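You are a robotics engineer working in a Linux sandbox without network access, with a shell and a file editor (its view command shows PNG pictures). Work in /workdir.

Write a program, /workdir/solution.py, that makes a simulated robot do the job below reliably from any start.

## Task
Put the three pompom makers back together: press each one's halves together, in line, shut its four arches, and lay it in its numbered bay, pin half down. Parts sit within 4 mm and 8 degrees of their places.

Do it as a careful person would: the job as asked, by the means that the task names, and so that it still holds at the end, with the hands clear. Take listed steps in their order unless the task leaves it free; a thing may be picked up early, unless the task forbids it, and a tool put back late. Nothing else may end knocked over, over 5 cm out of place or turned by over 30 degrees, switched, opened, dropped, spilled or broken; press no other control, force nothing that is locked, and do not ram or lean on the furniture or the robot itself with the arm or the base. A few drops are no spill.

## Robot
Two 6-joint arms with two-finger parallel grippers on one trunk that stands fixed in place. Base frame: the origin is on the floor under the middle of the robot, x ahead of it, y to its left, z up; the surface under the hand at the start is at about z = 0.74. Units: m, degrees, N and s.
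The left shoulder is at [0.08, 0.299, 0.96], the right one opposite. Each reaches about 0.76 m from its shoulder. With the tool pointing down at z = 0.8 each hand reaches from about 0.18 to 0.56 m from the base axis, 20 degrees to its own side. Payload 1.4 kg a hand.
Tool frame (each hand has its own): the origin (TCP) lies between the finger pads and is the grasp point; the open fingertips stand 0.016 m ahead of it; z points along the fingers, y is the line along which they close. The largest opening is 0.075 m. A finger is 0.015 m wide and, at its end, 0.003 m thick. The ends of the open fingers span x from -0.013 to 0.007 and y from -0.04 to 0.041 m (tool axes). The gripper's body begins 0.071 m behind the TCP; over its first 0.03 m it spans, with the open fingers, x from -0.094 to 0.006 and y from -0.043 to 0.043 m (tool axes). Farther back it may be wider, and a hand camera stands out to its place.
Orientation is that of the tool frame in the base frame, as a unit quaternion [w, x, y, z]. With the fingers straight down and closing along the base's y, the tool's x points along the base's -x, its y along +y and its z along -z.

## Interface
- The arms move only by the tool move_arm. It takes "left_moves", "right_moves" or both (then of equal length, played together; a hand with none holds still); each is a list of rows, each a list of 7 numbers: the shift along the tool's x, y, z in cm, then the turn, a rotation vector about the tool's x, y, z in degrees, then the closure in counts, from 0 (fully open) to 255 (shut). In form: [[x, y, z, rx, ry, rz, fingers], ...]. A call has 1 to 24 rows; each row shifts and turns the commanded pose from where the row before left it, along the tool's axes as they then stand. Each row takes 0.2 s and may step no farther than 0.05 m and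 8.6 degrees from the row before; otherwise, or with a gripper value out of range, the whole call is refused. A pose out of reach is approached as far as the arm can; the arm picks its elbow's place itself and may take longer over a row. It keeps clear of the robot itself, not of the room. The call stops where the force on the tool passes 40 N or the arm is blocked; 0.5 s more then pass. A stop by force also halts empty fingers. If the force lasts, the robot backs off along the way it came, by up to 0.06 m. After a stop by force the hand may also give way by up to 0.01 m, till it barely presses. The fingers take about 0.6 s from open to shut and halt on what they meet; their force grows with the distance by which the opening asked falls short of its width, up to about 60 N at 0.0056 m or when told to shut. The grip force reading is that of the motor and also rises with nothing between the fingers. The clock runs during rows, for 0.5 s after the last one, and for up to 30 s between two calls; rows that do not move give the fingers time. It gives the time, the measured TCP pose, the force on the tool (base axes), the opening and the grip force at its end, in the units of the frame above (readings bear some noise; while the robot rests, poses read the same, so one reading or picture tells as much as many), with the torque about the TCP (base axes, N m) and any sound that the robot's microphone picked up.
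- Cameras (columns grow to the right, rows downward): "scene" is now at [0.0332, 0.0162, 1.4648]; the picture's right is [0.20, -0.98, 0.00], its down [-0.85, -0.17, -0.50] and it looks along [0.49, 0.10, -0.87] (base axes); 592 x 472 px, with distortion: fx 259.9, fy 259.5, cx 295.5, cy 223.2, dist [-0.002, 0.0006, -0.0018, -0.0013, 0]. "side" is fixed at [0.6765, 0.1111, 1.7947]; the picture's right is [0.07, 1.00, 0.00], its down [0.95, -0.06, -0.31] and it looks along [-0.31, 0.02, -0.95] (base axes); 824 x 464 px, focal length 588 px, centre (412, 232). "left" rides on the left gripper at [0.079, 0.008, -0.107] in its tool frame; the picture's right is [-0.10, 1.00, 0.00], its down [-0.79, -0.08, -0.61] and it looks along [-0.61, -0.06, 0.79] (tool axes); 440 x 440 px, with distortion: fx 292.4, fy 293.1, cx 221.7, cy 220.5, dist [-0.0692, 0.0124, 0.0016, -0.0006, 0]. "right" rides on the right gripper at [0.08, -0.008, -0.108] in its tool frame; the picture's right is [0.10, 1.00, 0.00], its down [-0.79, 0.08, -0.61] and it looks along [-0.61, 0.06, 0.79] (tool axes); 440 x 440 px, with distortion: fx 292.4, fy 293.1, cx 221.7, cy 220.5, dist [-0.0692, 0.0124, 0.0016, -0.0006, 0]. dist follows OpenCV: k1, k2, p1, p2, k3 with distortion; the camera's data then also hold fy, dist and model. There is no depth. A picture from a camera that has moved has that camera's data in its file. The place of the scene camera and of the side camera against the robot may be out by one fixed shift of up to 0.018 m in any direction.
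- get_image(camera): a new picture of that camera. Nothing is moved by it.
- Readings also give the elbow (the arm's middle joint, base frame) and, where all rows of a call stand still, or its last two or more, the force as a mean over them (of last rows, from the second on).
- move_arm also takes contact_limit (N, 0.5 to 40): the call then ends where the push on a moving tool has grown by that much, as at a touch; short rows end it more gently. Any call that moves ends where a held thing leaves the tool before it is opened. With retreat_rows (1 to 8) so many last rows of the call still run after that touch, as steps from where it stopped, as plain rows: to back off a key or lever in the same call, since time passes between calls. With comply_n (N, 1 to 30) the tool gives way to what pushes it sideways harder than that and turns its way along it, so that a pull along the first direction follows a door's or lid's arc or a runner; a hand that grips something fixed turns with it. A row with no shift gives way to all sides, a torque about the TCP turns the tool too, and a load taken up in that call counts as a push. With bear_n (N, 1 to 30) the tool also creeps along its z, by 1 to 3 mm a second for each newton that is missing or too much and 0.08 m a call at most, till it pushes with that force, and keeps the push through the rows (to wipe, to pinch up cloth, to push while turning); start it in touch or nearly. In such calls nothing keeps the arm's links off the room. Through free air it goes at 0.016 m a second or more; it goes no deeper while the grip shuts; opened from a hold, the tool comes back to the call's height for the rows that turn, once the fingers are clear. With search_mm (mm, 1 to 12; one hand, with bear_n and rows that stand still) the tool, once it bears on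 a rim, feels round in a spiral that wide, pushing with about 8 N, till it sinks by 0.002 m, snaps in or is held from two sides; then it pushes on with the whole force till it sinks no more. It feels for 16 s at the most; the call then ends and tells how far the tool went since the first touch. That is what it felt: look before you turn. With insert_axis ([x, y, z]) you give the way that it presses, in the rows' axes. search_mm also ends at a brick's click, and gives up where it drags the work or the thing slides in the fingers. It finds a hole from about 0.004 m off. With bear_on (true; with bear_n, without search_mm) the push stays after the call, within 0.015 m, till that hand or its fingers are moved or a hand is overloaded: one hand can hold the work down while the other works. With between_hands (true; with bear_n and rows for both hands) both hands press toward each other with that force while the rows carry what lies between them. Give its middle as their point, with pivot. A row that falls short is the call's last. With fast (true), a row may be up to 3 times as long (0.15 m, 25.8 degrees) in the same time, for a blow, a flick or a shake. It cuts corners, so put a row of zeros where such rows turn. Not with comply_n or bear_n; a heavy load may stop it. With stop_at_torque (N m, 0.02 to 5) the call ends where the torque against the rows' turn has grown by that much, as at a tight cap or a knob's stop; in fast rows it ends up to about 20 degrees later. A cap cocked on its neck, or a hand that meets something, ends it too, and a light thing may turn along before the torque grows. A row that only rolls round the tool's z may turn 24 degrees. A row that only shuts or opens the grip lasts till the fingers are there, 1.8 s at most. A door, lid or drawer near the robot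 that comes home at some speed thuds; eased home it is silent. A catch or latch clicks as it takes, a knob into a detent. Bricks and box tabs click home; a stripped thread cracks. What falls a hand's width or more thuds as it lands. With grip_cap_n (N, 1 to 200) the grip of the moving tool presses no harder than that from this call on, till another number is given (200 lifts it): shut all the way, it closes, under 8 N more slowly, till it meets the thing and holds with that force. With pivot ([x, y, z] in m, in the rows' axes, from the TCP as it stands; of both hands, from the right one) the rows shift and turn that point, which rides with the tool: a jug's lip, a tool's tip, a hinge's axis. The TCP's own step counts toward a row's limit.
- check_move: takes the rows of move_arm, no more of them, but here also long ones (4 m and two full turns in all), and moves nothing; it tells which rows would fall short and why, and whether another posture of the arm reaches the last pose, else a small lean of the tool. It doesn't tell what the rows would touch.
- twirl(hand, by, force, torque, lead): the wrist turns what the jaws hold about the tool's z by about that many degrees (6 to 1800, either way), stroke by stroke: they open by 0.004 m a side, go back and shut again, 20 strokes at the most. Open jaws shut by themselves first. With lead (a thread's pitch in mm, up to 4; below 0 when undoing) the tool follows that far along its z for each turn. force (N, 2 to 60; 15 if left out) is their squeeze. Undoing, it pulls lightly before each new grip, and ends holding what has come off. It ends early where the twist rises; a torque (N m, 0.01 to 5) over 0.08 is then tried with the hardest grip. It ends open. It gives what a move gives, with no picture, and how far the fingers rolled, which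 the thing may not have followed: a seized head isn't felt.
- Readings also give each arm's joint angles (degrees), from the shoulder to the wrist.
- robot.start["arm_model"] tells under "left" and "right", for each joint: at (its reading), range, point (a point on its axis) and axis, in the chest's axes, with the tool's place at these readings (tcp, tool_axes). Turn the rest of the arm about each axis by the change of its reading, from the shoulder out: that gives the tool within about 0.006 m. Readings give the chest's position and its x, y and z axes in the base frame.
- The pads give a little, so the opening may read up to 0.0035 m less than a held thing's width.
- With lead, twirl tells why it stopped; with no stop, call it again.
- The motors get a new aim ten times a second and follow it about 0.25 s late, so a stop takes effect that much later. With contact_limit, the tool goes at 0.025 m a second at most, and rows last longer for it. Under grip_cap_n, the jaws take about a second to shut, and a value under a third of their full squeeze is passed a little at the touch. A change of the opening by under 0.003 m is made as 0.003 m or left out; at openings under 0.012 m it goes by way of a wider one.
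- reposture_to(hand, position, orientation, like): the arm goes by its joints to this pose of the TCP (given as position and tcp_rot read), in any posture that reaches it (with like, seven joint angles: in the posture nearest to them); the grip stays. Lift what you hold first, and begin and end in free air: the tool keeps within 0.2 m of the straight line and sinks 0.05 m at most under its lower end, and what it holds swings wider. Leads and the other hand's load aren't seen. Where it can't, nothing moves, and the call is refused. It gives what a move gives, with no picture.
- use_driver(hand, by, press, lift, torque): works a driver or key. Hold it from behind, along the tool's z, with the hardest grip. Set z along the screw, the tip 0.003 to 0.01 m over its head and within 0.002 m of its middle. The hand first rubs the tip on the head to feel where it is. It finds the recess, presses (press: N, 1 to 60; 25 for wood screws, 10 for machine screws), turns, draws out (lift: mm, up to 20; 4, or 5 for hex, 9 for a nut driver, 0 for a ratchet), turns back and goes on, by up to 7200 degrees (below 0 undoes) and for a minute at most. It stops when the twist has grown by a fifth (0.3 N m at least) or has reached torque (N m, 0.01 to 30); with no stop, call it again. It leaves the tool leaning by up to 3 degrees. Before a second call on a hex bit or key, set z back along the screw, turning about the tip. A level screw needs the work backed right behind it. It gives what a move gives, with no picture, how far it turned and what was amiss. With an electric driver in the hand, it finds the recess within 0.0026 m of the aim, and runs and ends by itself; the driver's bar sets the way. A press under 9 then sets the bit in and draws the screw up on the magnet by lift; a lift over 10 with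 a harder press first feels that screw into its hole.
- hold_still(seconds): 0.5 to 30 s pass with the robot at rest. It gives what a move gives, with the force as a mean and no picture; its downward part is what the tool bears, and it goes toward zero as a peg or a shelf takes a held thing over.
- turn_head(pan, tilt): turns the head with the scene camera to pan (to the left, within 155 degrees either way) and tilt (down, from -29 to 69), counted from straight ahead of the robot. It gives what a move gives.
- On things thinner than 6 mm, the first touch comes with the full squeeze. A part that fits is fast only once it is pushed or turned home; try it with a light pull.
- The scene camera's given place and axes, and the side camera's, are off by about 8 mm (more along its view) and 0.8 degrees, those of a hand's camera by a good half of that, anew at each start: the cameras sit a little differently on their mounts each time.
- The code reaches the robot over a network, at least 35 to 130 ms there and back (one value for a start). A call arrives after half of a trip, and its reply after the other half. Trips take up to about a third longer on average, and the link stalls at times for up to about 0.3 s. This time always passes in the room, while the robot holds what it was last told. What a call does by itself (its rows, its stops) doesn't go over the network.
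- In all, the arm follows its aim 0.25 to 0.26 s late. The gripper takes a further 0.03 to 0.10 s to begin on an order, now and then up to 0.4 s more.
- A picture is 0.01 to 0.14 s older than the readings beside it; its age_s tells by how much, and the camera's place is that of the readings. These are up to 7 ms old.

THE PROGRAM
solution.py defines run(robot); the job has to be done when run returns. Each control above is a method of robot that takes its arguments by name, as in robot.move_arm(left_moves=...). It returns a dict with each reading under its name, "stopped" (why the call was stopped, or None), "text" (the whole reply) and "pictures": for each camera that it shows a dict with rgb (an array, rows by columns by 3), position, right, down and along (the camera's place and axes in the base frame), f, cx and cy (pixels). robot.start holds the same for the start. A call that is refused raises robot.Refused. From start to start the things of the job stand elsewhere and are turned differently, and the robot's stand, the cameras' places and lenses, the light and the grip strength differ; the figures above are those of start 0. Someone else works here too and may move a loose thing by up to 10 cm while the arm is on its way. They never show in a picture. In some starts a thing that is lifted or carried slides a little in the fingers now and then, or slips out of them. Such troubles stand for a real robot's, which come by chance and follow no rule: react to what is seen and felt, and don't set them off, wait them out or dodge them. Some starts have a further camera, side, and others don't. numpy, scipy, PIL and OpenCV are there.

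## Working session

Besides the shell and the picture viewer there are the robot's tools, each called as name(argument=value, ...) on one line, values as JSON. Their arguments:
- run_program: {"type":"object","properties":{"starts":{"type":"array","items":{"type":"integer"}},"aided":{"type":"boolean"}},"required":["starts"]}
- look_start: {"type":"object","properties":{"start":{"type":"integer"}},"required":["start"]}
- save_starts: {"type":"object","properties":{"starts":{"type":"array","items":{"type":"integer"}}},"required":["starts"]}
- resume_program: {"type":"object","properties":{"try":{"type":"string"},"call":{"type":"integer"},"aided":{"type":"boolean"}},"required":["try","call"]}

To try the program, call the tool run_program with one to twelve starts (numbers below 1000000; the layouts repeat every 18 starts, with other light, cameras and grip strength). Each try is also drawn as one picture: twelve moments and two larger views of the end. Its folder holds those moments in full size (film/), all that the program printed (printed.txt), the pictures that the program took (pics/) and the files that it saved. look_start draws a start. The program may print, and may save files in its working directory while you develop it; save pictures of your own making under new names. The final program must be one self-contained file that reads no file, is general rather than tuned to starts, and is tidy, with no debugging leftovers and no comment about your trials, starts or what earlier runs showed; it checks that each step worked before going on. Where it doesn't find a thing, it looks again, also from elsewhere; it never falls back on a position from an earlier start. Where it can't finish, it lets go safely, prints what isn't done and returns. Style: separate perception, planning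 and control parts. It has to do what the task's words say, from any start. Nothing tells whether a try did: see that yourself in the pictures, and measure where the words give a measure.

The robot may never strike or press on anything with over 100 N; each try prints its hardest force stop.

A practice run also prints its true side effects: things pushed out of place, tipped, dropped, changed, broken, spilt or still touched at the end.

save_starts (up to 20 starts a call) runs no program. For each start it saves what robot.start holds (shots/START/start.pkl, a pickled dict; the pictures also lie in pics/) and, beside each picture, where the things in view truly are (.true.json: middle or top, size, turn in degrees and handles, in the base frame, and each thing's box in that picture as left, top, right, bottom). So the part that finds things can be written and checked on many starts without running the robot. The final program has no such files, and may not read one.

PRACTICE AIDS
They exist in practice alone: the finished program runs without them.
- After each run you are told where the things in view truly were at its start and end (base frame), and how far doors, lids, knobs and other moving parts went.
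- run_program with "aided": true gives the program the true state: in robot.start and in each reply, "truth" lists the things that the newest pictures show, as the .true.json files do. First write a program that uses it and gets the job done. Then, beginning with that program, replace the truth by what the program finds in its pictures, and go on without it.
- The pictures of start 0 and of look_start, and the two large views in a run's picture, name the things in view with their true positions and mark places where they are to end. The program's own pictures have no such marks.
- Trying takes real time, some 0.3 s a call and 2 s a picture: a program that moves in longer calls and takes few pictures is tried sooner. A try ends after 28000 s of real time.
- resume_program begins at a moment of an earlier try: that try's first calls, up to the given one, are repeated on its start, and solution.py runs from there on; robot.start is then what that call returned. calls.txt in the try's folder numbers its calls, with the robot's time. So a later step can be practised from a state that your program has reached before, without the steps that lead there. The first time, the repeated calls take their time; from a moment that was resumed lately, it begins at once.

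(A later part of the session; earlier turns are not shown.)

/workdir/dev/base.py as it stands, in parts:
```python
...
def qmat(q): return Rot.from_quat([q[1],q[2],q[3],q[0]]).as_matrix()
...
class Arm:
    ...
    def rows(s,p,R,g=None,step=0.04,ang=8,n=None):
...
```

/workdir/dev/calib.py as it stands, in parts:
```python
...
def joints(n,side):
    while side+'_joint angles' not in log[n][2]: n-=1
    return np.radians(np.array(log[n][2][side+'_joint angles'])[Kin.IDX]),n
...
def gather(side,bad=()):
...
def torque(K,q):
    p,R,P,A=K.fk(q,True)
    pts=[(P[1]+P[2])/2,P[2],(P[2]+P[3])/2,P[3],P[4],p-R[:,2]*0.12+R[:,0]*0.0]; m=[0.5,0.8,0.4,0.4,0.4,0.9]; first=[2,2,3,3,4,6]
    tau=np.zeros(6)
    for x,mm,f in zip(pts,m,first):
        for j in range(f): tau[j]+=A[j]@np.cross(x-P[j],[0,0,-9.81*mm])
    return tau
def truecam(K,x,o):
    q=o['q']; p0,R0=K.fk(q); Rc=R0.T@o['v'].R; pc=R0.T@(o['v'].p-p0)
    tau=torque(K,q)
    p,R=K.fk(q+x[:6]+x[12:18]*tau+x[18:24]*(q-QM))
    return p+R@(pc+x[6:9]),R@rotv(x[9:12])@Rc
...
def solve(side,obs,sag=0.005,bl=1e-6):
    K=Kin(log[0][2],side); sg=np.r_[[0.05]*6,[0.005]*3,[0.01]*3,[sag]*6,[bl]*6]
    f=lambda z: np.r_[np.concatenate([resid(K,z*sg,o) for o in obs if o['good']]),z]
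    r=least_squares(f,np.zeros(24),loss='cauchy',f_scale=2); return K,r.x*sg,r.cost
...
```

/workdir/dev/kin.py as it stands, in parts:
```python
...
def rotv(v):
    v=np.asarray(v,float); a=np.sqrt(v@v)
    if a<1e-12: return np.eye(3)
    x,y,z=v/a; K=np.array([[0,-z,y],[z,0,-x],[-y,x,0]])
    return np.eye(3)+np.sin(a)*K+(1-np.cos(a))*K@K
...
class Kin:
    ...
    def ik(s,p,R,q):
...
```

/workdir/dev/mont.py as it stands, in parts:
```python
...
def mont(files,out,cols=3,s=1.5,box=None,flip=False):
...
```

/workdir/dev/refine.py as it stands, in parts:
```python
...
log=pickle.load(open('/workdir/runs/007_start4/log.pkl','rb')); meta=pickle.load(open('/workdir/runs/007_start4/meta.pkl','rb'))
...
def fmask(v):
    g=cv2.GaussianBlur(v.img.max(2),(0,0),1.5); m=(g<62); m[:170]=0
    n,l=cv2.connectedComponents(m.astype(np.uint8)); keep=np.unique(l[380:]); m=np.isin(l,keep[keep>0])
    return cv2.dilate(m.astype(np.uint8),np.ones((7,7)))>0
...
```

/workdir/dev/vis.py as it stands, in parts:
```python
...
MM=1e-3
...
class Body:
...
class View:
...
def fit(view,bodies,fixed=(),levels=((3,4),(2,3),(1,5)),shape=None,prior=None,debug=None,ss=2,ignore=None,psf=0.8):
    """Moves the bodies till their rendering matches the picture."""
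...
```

View /workdir/tmp/a.png

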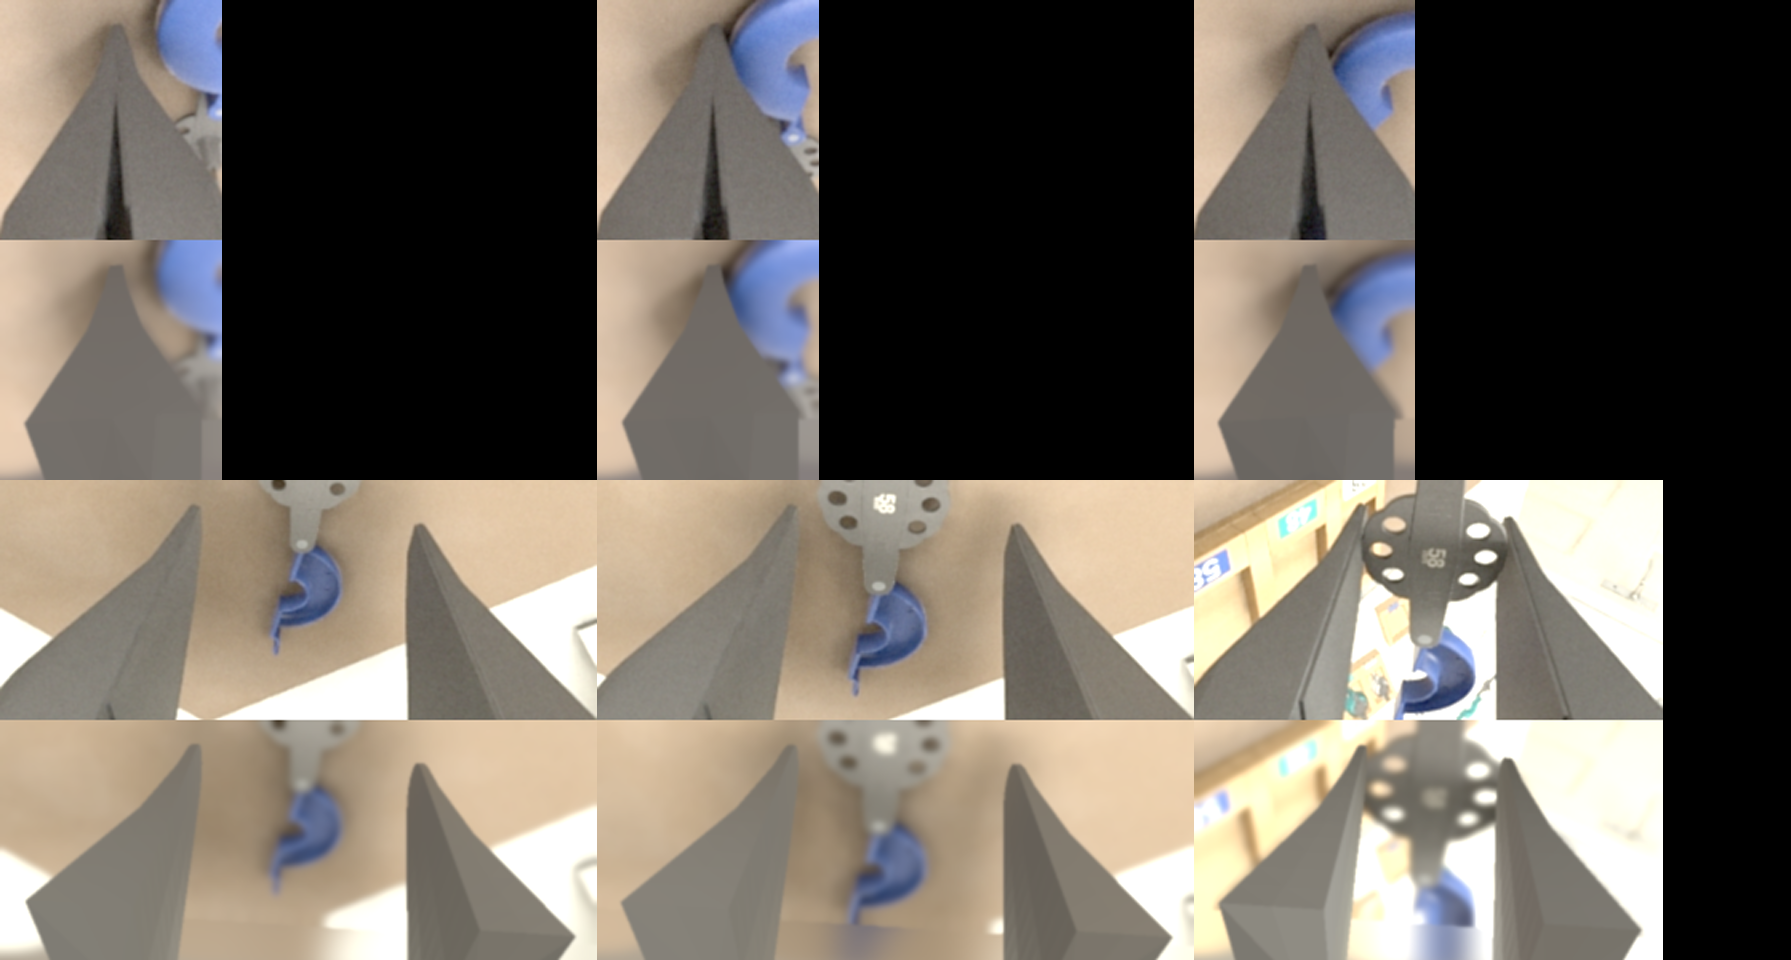

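```bash
cd /workdir; cat > tmp/t.py <<'E'
import sys; sys.path.insert(0,'/workdir/dev')
from calib import *
print({k:v for k,v in log[meta[0][0]][2]['pictures']['left'].items() if k!='rgb'})
for s in (0,5,9,13):
    st=pickle.load(open(f'shots/{s}/start.pkl','rb')); print(st['chest position'],st['chest axes'],list(st['pictures']),[v for k,v in st.items() if 'head' in k])
for run in ('007_start4','004_start0','002_start0'):
  l=pickle.load(open(f'runs/{run}/log.pkl','rb'))
  if not isinstance(l[0],tuple): continue
  for side in ('left','right'):
    K=Kin(l[0][2],side); p=np.array(l[0][2][side+'_position']); R=qmat(l[0][2][side+'_tcp_rot']); qc=np.radians(np.array(l[0][2][side+'_joint angles'])[K.IDX])
    f=np.zeros(6); rows=[]; b=np.radians(.5)
    for name,kw,rep in l[1:]:
        if side+'_moves' not in kw: continue
        for r in kw[side+'_moves']:
            p=p+R@np.array(r[:3])/100; R=R@rotv(np.radians(r[3:6])); q2,e,_=K.ik(p,R,qc); f=np.clip(f+q2-qc,-b,b); qc=q2
        qm=np.radians(np.array(rep[side+'_joint angles'])[K.IDX]); rows.append((np.degrees(qc-qm),f/b,torque(K,qm)))
    if len(rows)<6: continue
    E,S,T=map(np.array,zip(*rows)); print(run,side,len(E))
    for j in range(6):
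        A=np.c_[S[:,j],np.ones(len(E)),T[:,j]-T[:,j].mean()]; w=np.ones(len(E))
        for it in range(10): c=np.linalg.lstsq(A*w[:,None],E[:,j]*w,rcond=None)[0]; r=E[:,j]-A@c; w=1/np.sqrt(1+(r/.2)**2)
        print('  ',j,c.round(2),'tau',T[:,j].mean().round(1),'mad',np.median(np.abs(r)).round(2),'p90',np.percentile(np.abs(r),90).round(2))
E
python tmp/t.py
```

```text
{'position': array([0.3349, 0.1544, 0.9384]), 'right': array([ 0.7328,  0.6788, -0.046 ]), 'down': array([ 0.6698, -0.708 ,  0.2237]), 'along': array([ 0.1193, -0.1947, -0.9736]), 'f': 292.4, 'cx': 221.7, 'cy': 220.5, 'fy': 293.1, 'dist': array([-0.0692,  0.0124,  0.0016, -0.0006,  0.    ]), 'model': 'radial', 'age_s': 0.03}
[0.0001, 0.0001, 0.9602] [[1.0, 0.0004, 0.0], [-0.0004, 1.0, 0.0], [0.0, 0.0, 1.0]] ['scene', 'right', 'left', 'side'] [[11.6, 60.0]]
[0.0002, -0.0001, 0.9601] [[1.0, 0.0004, 0.0], [-0.0004, 1.0, 0.0], [0.0, 0.0, 1.0]] ['scene', 'right', 'left', 'side'] [[6.0, 62.1]]
[-0.0001, -0.0, 0.96] [[1.0, 0.0, 0.0], [0.0, 1.0, 0.0], [0.0, 0.0, 1.0]] ['scene', 'right', 'left', 'side'] [[1.8, 60.2]]
[0.0001, -0.0, 0.9599] [[1.0, 0.0, 0.0], [0.0, 1.0, 0.0], [0.0, 0.0, 1.0]] ['scene', 'right', 'left', 'side'] [[-9.7, 55.4]]
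007_start4 left 54
   0 [0.28 0.04 0.  ] tau 0.0 mad 0.08 p90 0.18
   1 [ 0.59 -2.5   0.32] tau 6.3 mad 0.3 p90 1.12
   2 [ 0.52 -1.68 -1.22] tau 3.8 mad 0.24 p90 0.68
   3 [0.6  4.12 2.06] tau 0.1 mad 0.31 p90 1.04
   4 [ 0.54  0.09 -0.18] tau 0.0 mad 0.14 p90 0.27
   5 [ 0.33  0.05 -0.25] tau 0.0 mad 0.12 p90 0.36
007_start4 right 65
   0 [1.56 1.2  0.  ] tau 0.0 mad 0.59 p90 2.95
   1 [ 1.02 -3.64 -1.21] tau 7.7 mad 4.09 p90 6.79
   2 [0.4  6.33 9.03] tau 4.1 mad 4.68 p90 7.44
   3 [-1.32 -7.55 -9.9 ] tau 0.2 mad 5.14 p90 10.59
   4 [ 2.27  1.73 -3.78] tau 0.0 mad 3.31 p90 7.69
   5 [ 0.31 -0.24 -1.51] tau -0.0 mad 0.28 p90 3.89
004_start0 left 10
   0 [-1.59 -3.28  0.  ] tau 0.0 mad 2.12 p90 5.32
   1 [ 1.3   9.38 -2.54] tau 7.1 mad 1.81 p90 11.72
   2 [  7.34 -19.81  16.  ] tau 5.2 mad 7.57 p90 21.96
   3 [ 0.13 15.48  1.01] tau 0.5 mad 3.78 p90 16.4
   4 [ 1.61 -5.68 58.24] tau -0.1 mad 3.13 p90 6.12
   5 [  0.55  -1.8  -40.81] tau 0.0 mad 0.24 p90 2.01
004_start0 right 8
   0 [0.41 0.14 0.  ] tau 0.0 mad 0.03 p90 0.75
   1 [ 1.06 -0.12 -0.17] tau 9.7 mad 0.07 p90 5.97
   2 [ 0.37 -0.39  0.96] tau 4.2 mad 0.18 p90 0.32
   3 [ 0.4   0.07 -0.1 ] tau 0.1 mad 0.05 p90 0.24
   4 [ -0.24   1.19 -15.8 ] tau 0.3 mad 0.0 p90 0.44
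   5 [ 0.15  0.13 -0.24] tau -0.1 mad 0.05 p90 5.6
```

```bash
cd /workdir; python - <<'E'
import sys; sys.path.insert(0,'dev')
from refine import *
ims=[View(log[meta[i][0]][2]['pictures'][meta[i][1]]).img[...,::-1].astype(np.uint8)[:330] for i in range(69,75)]
print([(meta[i][1],meta[i][2]['centre']) for i in range(69,75)])
mont(ims,'tmp/a.png',3,1.4)
E
```

```text
[('right', [0.53, -0.083, 0.759]), ('right', [0.53, -0.083, 0.759]), ('right', [0.53, -0.083, 0.759]), ('right', [0.53, -0.083, 0.759]), ('right', [0.53, -0.083, 0.759]), ('right', [0.53, -0.083, 0.759])]
```

View /workdir/tmp/a.png

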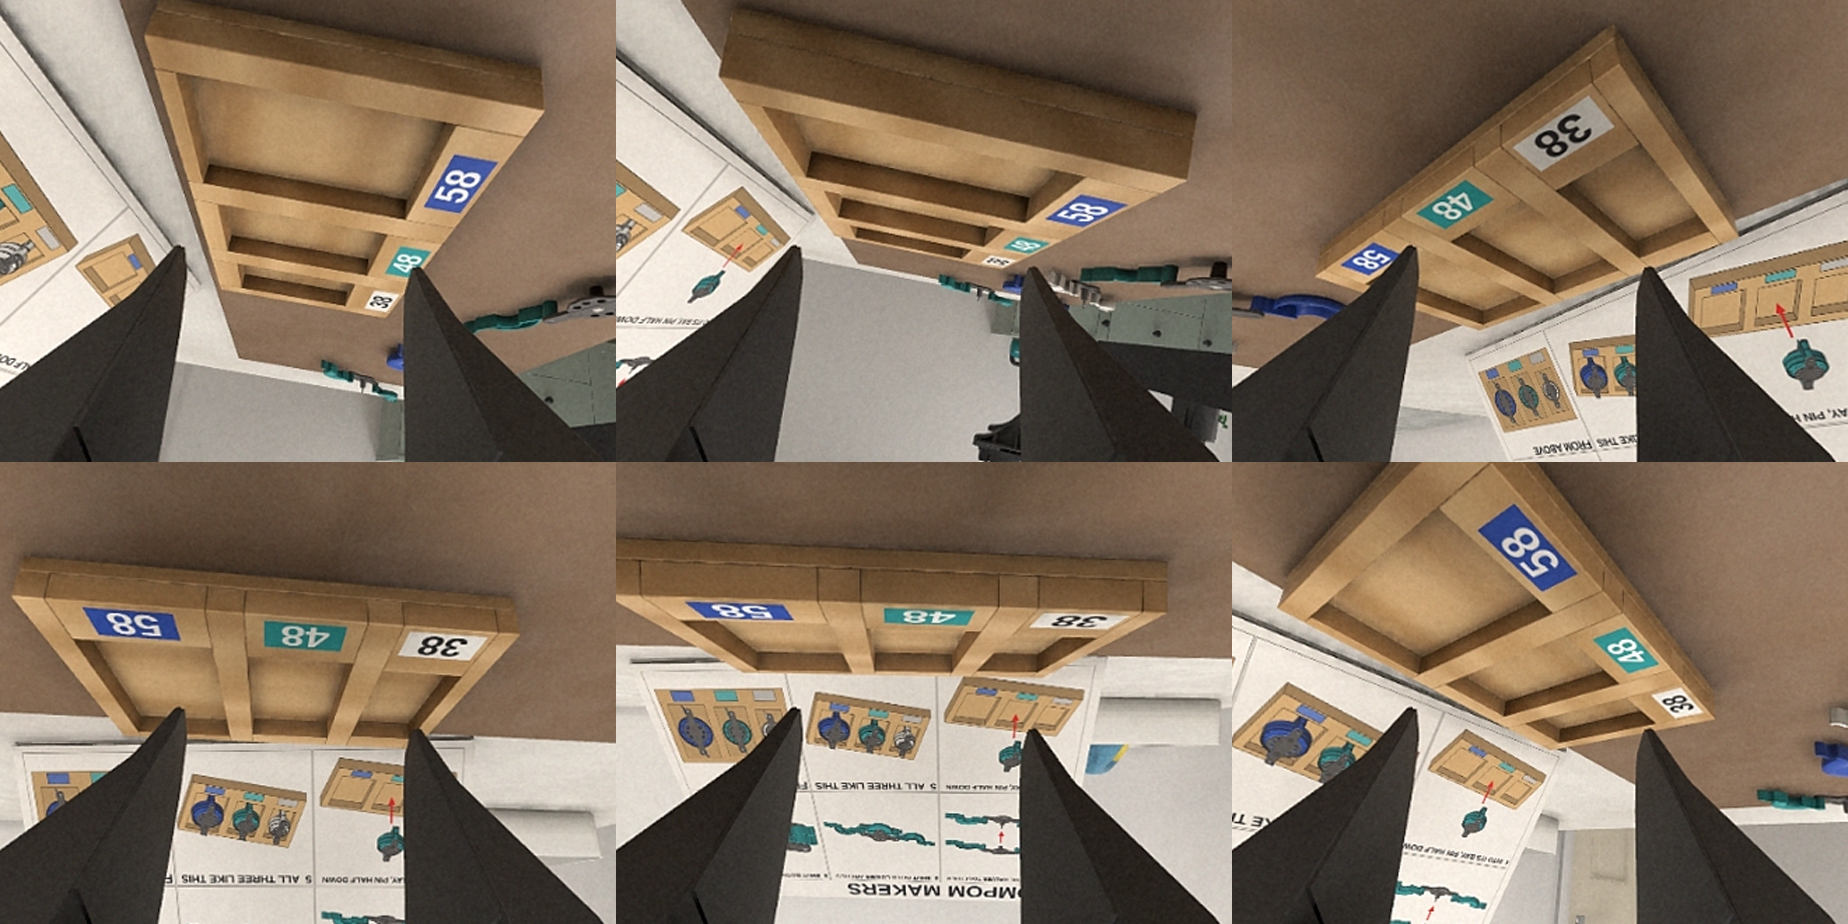

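```bash
cd /workdir; cat >> dev/vis.py <<'E'
def box(lo,hi,n):
    out=[]
    for k in range(3):
        i,j=(k+1)%3,(k+2)%3
        for v,flip in ((hi[k],1),(lo[k],-1)):
            g=np.zeros((n[i]+1,n[j]+1,3)); g[...,k]=v; g[...,i]=np.linspace(lo[i],hi[i],n[i]+1)[:,None]; g[...,j]=np.linspace(lo[j],hi[j],n[j]+1)
            a,b,c,d=g[:-1,:-1],g[1:,:-1],g[1:,1:],g[:-1,1:]
            out.append(np.concatenate([np.stack([a,b,c],2),np.stack([a,c,d],2)]).reshape(-1,3,3)[:,::flip])
    return np.concatenate(out)
H0=dict(floor=9,top=21,hx=69,y0=95,y1=50,y2=38,y3=-17,y4=-29,y5=-94,f0=-33,f1=-38,f2=-43,b0=50,b1=55,b2=60,lx0=-64,lx1=-45,lw=19,ly0=72,ly1=10,ly2=-61)
def holder_mesh(P):
    g=type('G',(),P); ys=[107,g.y0,g.y1,g.y2,g.y3,g.y4,g.y5,-107]; out=[]
    for k in range(4): out.append((box((-g.hx,ys[2*k+1],0),(g.hx,ys[2*k],g.top),(8,1,2)),0))
    for k in range(3):
        a,b=ys[2*k+2],ys[2*k+1]; f,e=P[f'f{k}'],P[f'b{k}']
        out+=[(box((-g.hx,a,0),(f,b,g.top),(2,3,2)),0),(box((e,a,0),(g.hx,b,g.top),(1,3,2)),0),(box((f,a,0),(e,b,g.floor),(8,5,1)),1),(box((g.lx0,P[f'ly{k}']-g.lw,g.top),(g.lx1,P[f'ly{k}']+g.lw,g.top+.1),(4,6,1)),2+k)]
    tri=np.concatenate([o[0] for o in out])*MM
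    return tri,np.concatenate([np.full(len(o[0]),o[1]) for o in out]),np.zeros(len(tri),int),np.zeros((0,3))
E
cat > dev/hold.py <<'E'
import sys; sys.path.insert(0,'/workdir/dev')
from calib import *
obs=gather('right'); K,x,c=solve('right',obs,1e-6,0.03); f={}; views={}
for i in range(69,75):
    n,s,th=meta[i]; v=views[i]=View(log[n][2]['pictures'][s]); q,m=joints(n,s); p,R=truecam(K,x,dict(q=q,qp=q,v=v)); M=R@v.R.T
    f[i]=(M.T,v.p+M.T@(np.array([.53,-.083,.749])-p))
P=dict(H0); names=list(P)
for rnd in range(14):
    mesh=holder_mesh(P); sh=[mesh[0]+(holder_mesh({**P,k:P[k]+.05})[0]-mesh[0])*20 for k in names]
    H=np.zeros((len(names),)*2); g=np.zeros(len(names)); sc=[]; ims=[]; s=4 if rnd<3 else 2 if rnd<7 else 1
    for i in f:
        b=Body(mesh,*f[i]); dbg={}; m=fmask(views[i])
        fit(views[i],[b],levels=((s,4),),ignore=m); r=fit(views[i],[b],levels=((s,1),),ignore=m,debug=dbg,shape=sh); f[i]=(b.R,b.t); sc.append(r[0])
        h,gg=dbg['H'],dbg['g']; A=np.linalg.solve(h[:6,:6]+np.eye(6)*100,h[:6,6:]); H+=h[6:,6:]-h[6:,:6]@A; g+=gg[6:]-A.T@gg[:6]
        ims.append(np.vstack([np.clip(x*1.2,0,255).astype(np.uint8)[...,::-1] for x in (dbg['obs'],dbg['pred'])]))
    d=np.clip(np.linalg.solve(H+np.eye(len(names))*.5,g)*1.4,-3,3)
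    for k,e in zip(names,d): P[k]+=e
    print(rnd,np.mean(sc).round(4),np.abs(d).max().round(2),flush=True)
print({k:round(float(v),1) for k,v in P.items()}); mont(ims,'/workdir/tmp/a.png',3,1.2)
E
export OMP_NUM_THREADS=1 OPENBLAS_NUM_THREADS=1; time python dev/hold.py
```

```text
0 0.1173 3.0
1 0.1067 3.0
2 0.1036 1.82
3 0.1051 1.97
4 0.0947 1.03
5 0.0949 0.56
6 0.0948 0.31
7 0.0628 1.4
8 0.06 0.9
9 0.0589 0.42
10 0.0581 0.44
11 0.0574 0.42
12 0.0565 0.43
13 0.0558 0.38
{'floor': 5.1, 'top': 18.8, 'hx': 70.4, 'y0': 96.8, 'y1': 53.6, 'y2': 37.5, 'y3': -15.3, 'y4': -31.6, 'y5': -94.6, 'f0': -34.0, 'f1': -39.3, 'f2': -44.1, 'b0': 51.0, 'b1': 56.1, 'b2': 61.7, 'lx0': -66.9, 'lx1': -48.5, 'lw': 18.0, 'ly0': 75.2, 'ly1': 11.1, 'ly2': -62.9}
real	0m24.666s
user	0m23.507s
sys	0m1.204s
```

View /workdir/tmp/a.png

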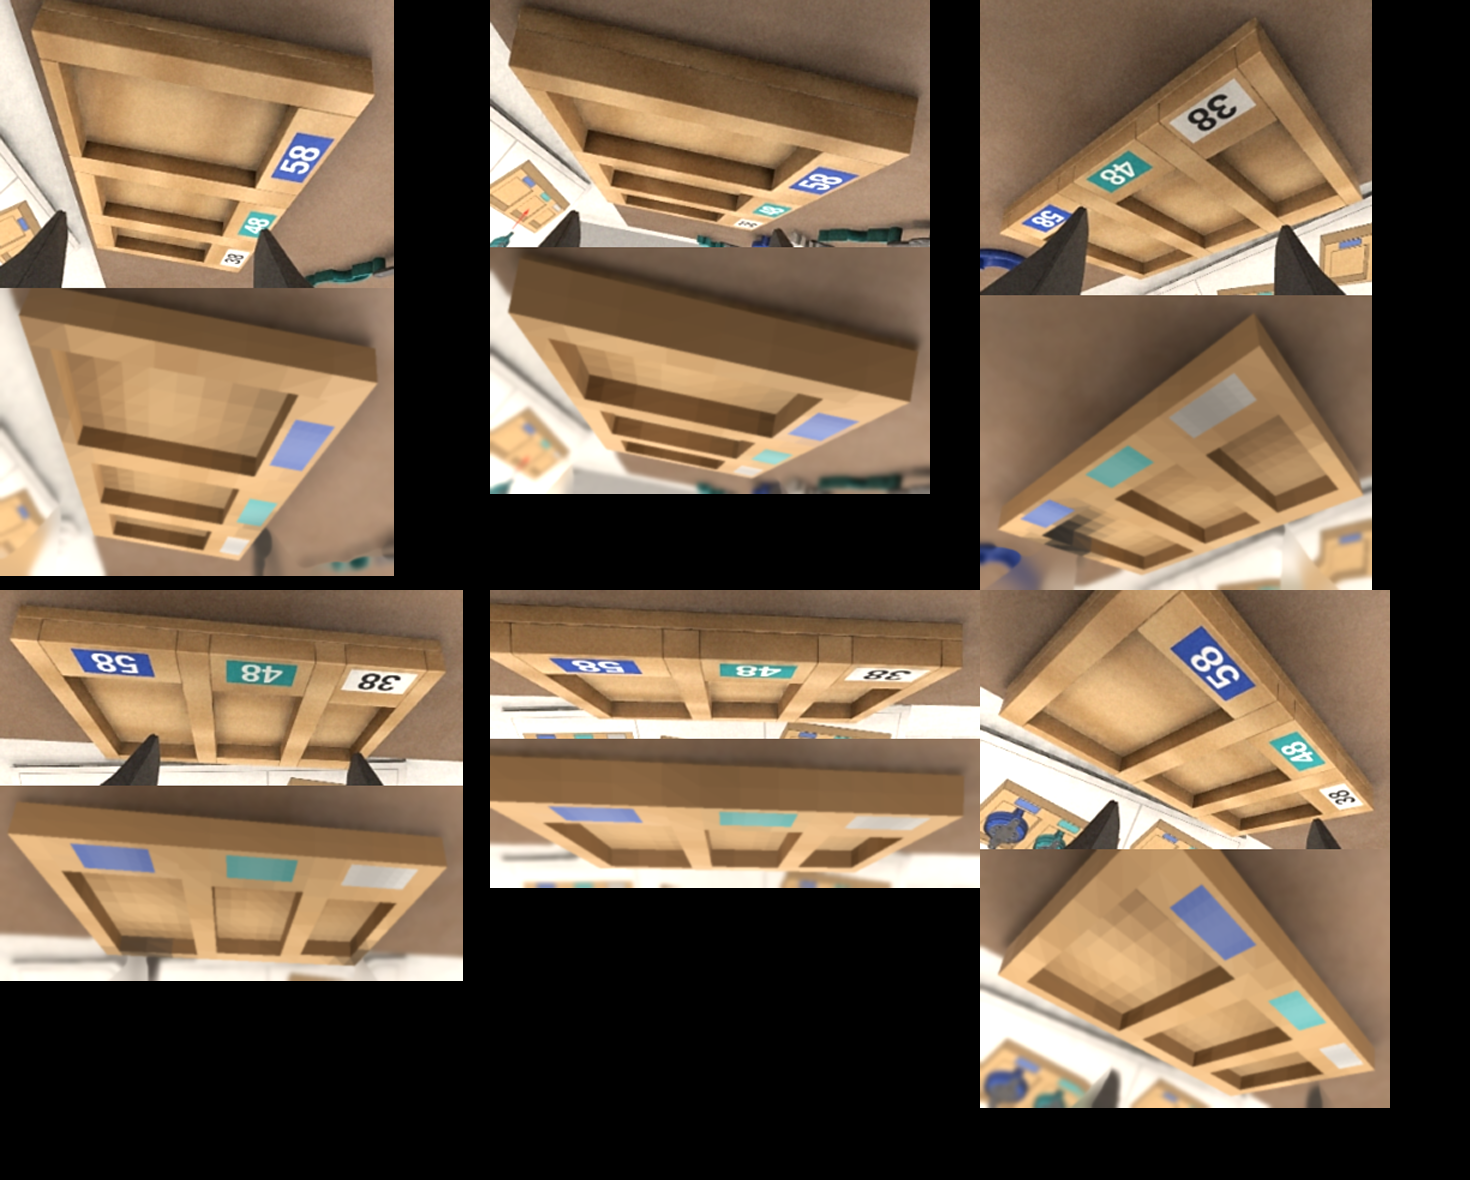

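```bash
cd /workdir; sed -i "s/^P=dict(H0); names=list(P)/P=dict(floor=6,top=20,hx=69,y0=95,y1=53,y2=37,y3=-15,y4=-31,y5=-93,f0=-33,f1=-38,f2=-43,b0=50,b1=55,b2=60,lx0=-65.5,lx1=-47.5,lw=18,ly0=74,ly1=11,ly2=-62); names=[k for k in P if k not in('hx',)]/; s/s=4 if rnd<3 else 2 if rnd<7 else 1/s=2 if rnd<3 else 1/; s/levels=((s,4),),ignore=m)/levels=((6,8),(3,8)) if rnd==0 else ((s,4),),ignore=m,prior=[np.r_[[.005]*3,[.02]*3]])/; s/print(rnd,np.mean(sc).round(4)/print(rnd,np.round(sc,3)/" dev/hold.py; export OMP_NUM_THREADS=1 OPENBLAS_NUM_THREADS=1; python dev/hold.py | tail -3
```

```text
12 [0.06  0.048 0.054 0.058 0.056 0.052] 0.19
13 [0.06  0.048 0.054 0.058 0.056 0.051] 0.15
{'floor': 5.9, 'top': 18.9, 'hx': 69.0, 'y0': 96.5, 'y1': 53.6, 'y2': 37.1, 'y3': -15.5, 'y4': -32.2, 'y5': -94.6, 'f0': -32.9, 'f1': -38.2, 'f2': -43.2, 'b0': 50.9, 'b1': 56.0, 'b2': 61.5, 'lx0': -65.6, 'lx1': -47.2, 'lw': 18.1, 'ly0': 75.1, 'ly1': 10.9, 'ly2': -63.3}
```

```bash
cd /workdir; python - <<'E'
import pickle,numpy as np
st=pickle.load(open('shots/0/start.pkl','rb')); print(st['arm_model']['left']['range'],st['arm_model']['right']['range'],st['arm_model']['left']['axis'],st['arm_model']['left']['point'],st['arm_model']['left']['at'])
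import json
for s in range(18):
    T={}
    for c in ('scene','side','left','right'):
        try:
            for t in json.load(open(f'shots/{s}/pics/000_{c}.true.json'))['things']: T[(t['name'],tuple(t.get('size',())))]=t
        except FileNotFoundError: pass
    g=lambda n,L:[ (t['centre'][:2],int(t['yaw'])) for (k,sz),t in T.items() if k==n and sz[0]==L]
    print(s,g('maker holder',.214),'|',*[g('pin half',L) for L in (.069,.079,.089)],'|',*[g('socket half',L) for L in (.069,.079,.089)])
print({k[0] for k in T})
E
```

```text
[[-148.0, 173.0], [-88.0, 118.0], [0.0, 0.0], [2.0, 175.0], [-88.0, 88.0], [2.0, 178.0], [-118.0, 118.0]] [[-148.0, 173.0], [-88.0, 118.0], [0.0, 0.0], [2.0, 175.0], [-88.0, 88.0], [2.0, 178.0], [-118.0, 118.0]] [[0.0, 0.0, -1.0], [0.0443, 0.999, 0.0], [0.0, 0.0, 0.0], [0.0443, 0.999, 0.0], [0.0443, 0.999, 0.0], [0.999, -0.0443, 0.0051], [-0.005, 0.0029, 1.0]] [[0.06, 0.3, -0.0409], [0.08, 0.2991, 0.0], [0.08, 0.2991, 0.0], [0.0652, 0.2997, 0.2636], [0.3128, 0.2888, 0.3107], [0.3526, 0.287, 0.2369], [0.3133, 0.2887, 0.2014]] [2.54, -3.21, 0.0, 96.22, 86.71, 89.85, 2.48]
0 [([0.53, 0.067], -90)] | [([0.386, 0.203], 8)] [([0.441, 0.498], -133)] [([0.45, 0.344], -1)] | [([0.346, -0.232], 98)] [([0.332, 0.008], -83)] [([0.477, -0.17], -42)]
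1 [([0.53, -0.083], -90)] | [([0.367, 0.062], -167)] [([0.403, 0.371], 7)] [([0.395, 0.179], 32)] | [([0.352, -0.153], 143)] [([0.399, -0.305], -159)] [([0.394, -0.463], -145)]
2 [([0.48, -0.083], -90)] | [([0.37, 0.116], 16)] [([0.409, 0.299], 18)] [([0.39, 0.206], 174)] | [([0.38, -0.526], 125)] [([0.302, -0.108], -121)] [([0.339, -0.368], 8)]
3 [] | [([0.436, 0.08], 83)] [([0.601, 0.445], -135)] [([0.48, 0.328], -38)] | [([0.544, -0.364], -174)] [([0.452, -0.087], 157)] [([0.508, -0.257], 149)]
4 [([0.53, -0.083], -90)] | [([0.334, 0.143], -43)] [([0.415, 0.343], 136)] [([0.351, 0.241], 126)] | [([0.39, -0.426], 7)] [([0.333, -0.047], 69)] [([0.427, -0.31], -158)]
5 [([0.48, 0.017], -90)] | [([0.283, 0.133], 125)] [([0.38, 0.453], 154)] [([0.416, 0.329], -16)] | [([0.444, -0.372], 157)] [([0.405, -0.15], -10)] [([0.34, -0.259], 177)]
6 [] | [([0.388, 0.07], -18)] [([0.361, 0.354], -88)] [([0.502, 0.24], 97)] | [([0.348, -0.473], -79)] [([0.475, -0.245], -14)] [([0.505, -0.338], -7)]
7 [([0.53, -0.083], -90)] | [([0.373, 0.158], -124)] [([0.326, 0.312], 102)] [([0.499, 0.294], -106)] | [([0.435, -0.478], -99)] [([0.363, -0.261], 29)] [([0.421, -0.338], 4)]
8 [] | [([0.581, 0.292], -13)] [([0.599, 0.182], 168)] [([0.517, 0.076], -166)] | [([0.522, -0.569], -60)] [([0.482, -0.224], 107)] [([0.565, -0.469], -28)]
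9 [] | [([0.336, 0.115], -137)] [([0.344, 0.395], 42)] [([0.481, 0.203], 116)] | [([0.435, -0.412], 41)] [([0.412, -0.005], 103)] [([0.441, -0.301], 24)]
10 [] | [([0.429, 0.128], -1)] [([0.43, 0.361], 11)] [([0.489, 0.221], 136)] | [([0.354, -0.38], 165)] [([0.324, -0.039], 57)] [([0.421, -0.288], 4)]
11 [([0.58, -0.133], -90)] | [([0.396, -0.05], -7)] [([0.434, 0.219], -149)] [([0.471, 0.132], 6)] | [([0.486, -0.561], -102)] [([0.447, -0.244], 130)] [([0.422, -0.463], -84)]
12 [] | [([0.465, 0.092], -120)] [([0.559, 0.473], 35)] [([0.481, 0.273], -120)] | [([0.486, -0.415], 22)] [([0.464, -0.343], -179)] [([0.611, -0.244], 19)]
13 [([0.58, -0.083], -90)] | [([0.395, 0.044], 73)] [([0.462, 0.344], -24)] [([0.535, 0.219], -171)] | [([0.402, -0.489], -144)] [([0.438, -0.133], -73)] [([0.516, -0.415], -57)]
14 [] | [([0.452, 0.174], -129)] [([0.581, 0.377], 11)] [([0.521, 0.282], 6)] | [([0.534, -0.423], 93)] [([0.571, -0.153], -172)] [([0.582, -0.245], -169)]
15 [] | [([0.484, 0.021], 95)] [([0.557, 0.393], 154)] [([0.504, 0.277], -161)] | [([0.54, -0.458], 162)] [([0.49, -0.221], 16)] [([0.521, -0.288], 4)]
16 [([0.53, 0.067], -90)] | [([0.357, 0.108], -23)] [([0.381, 0.517], -148)] [([0.393, 0.231], -174)] | [([0.484, -0.33], -163)] [([0.338, -0.089], -121)] [([0.483, -0.232], 17)]
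17 [([0.63, -0.133], -90)] | [([0.471, -0.031], 146)] [([0.584, 0.271], 176)] [([0.521, 0.132], 6)] | [([0.469, -0.532], -157)] [([0.477, -0.195], 110)] [([0.538, -0.381], 36)]
{'maker holder', 'teal second upper arch', 'work board', 'blue second lower arch', 'socket half', 'teal first lower arch', 'white second lower arch', 'white first lower arch', 'teal first upper arch', 'pin half', 'blue second upper arch', 'blue first upper arch'}
```

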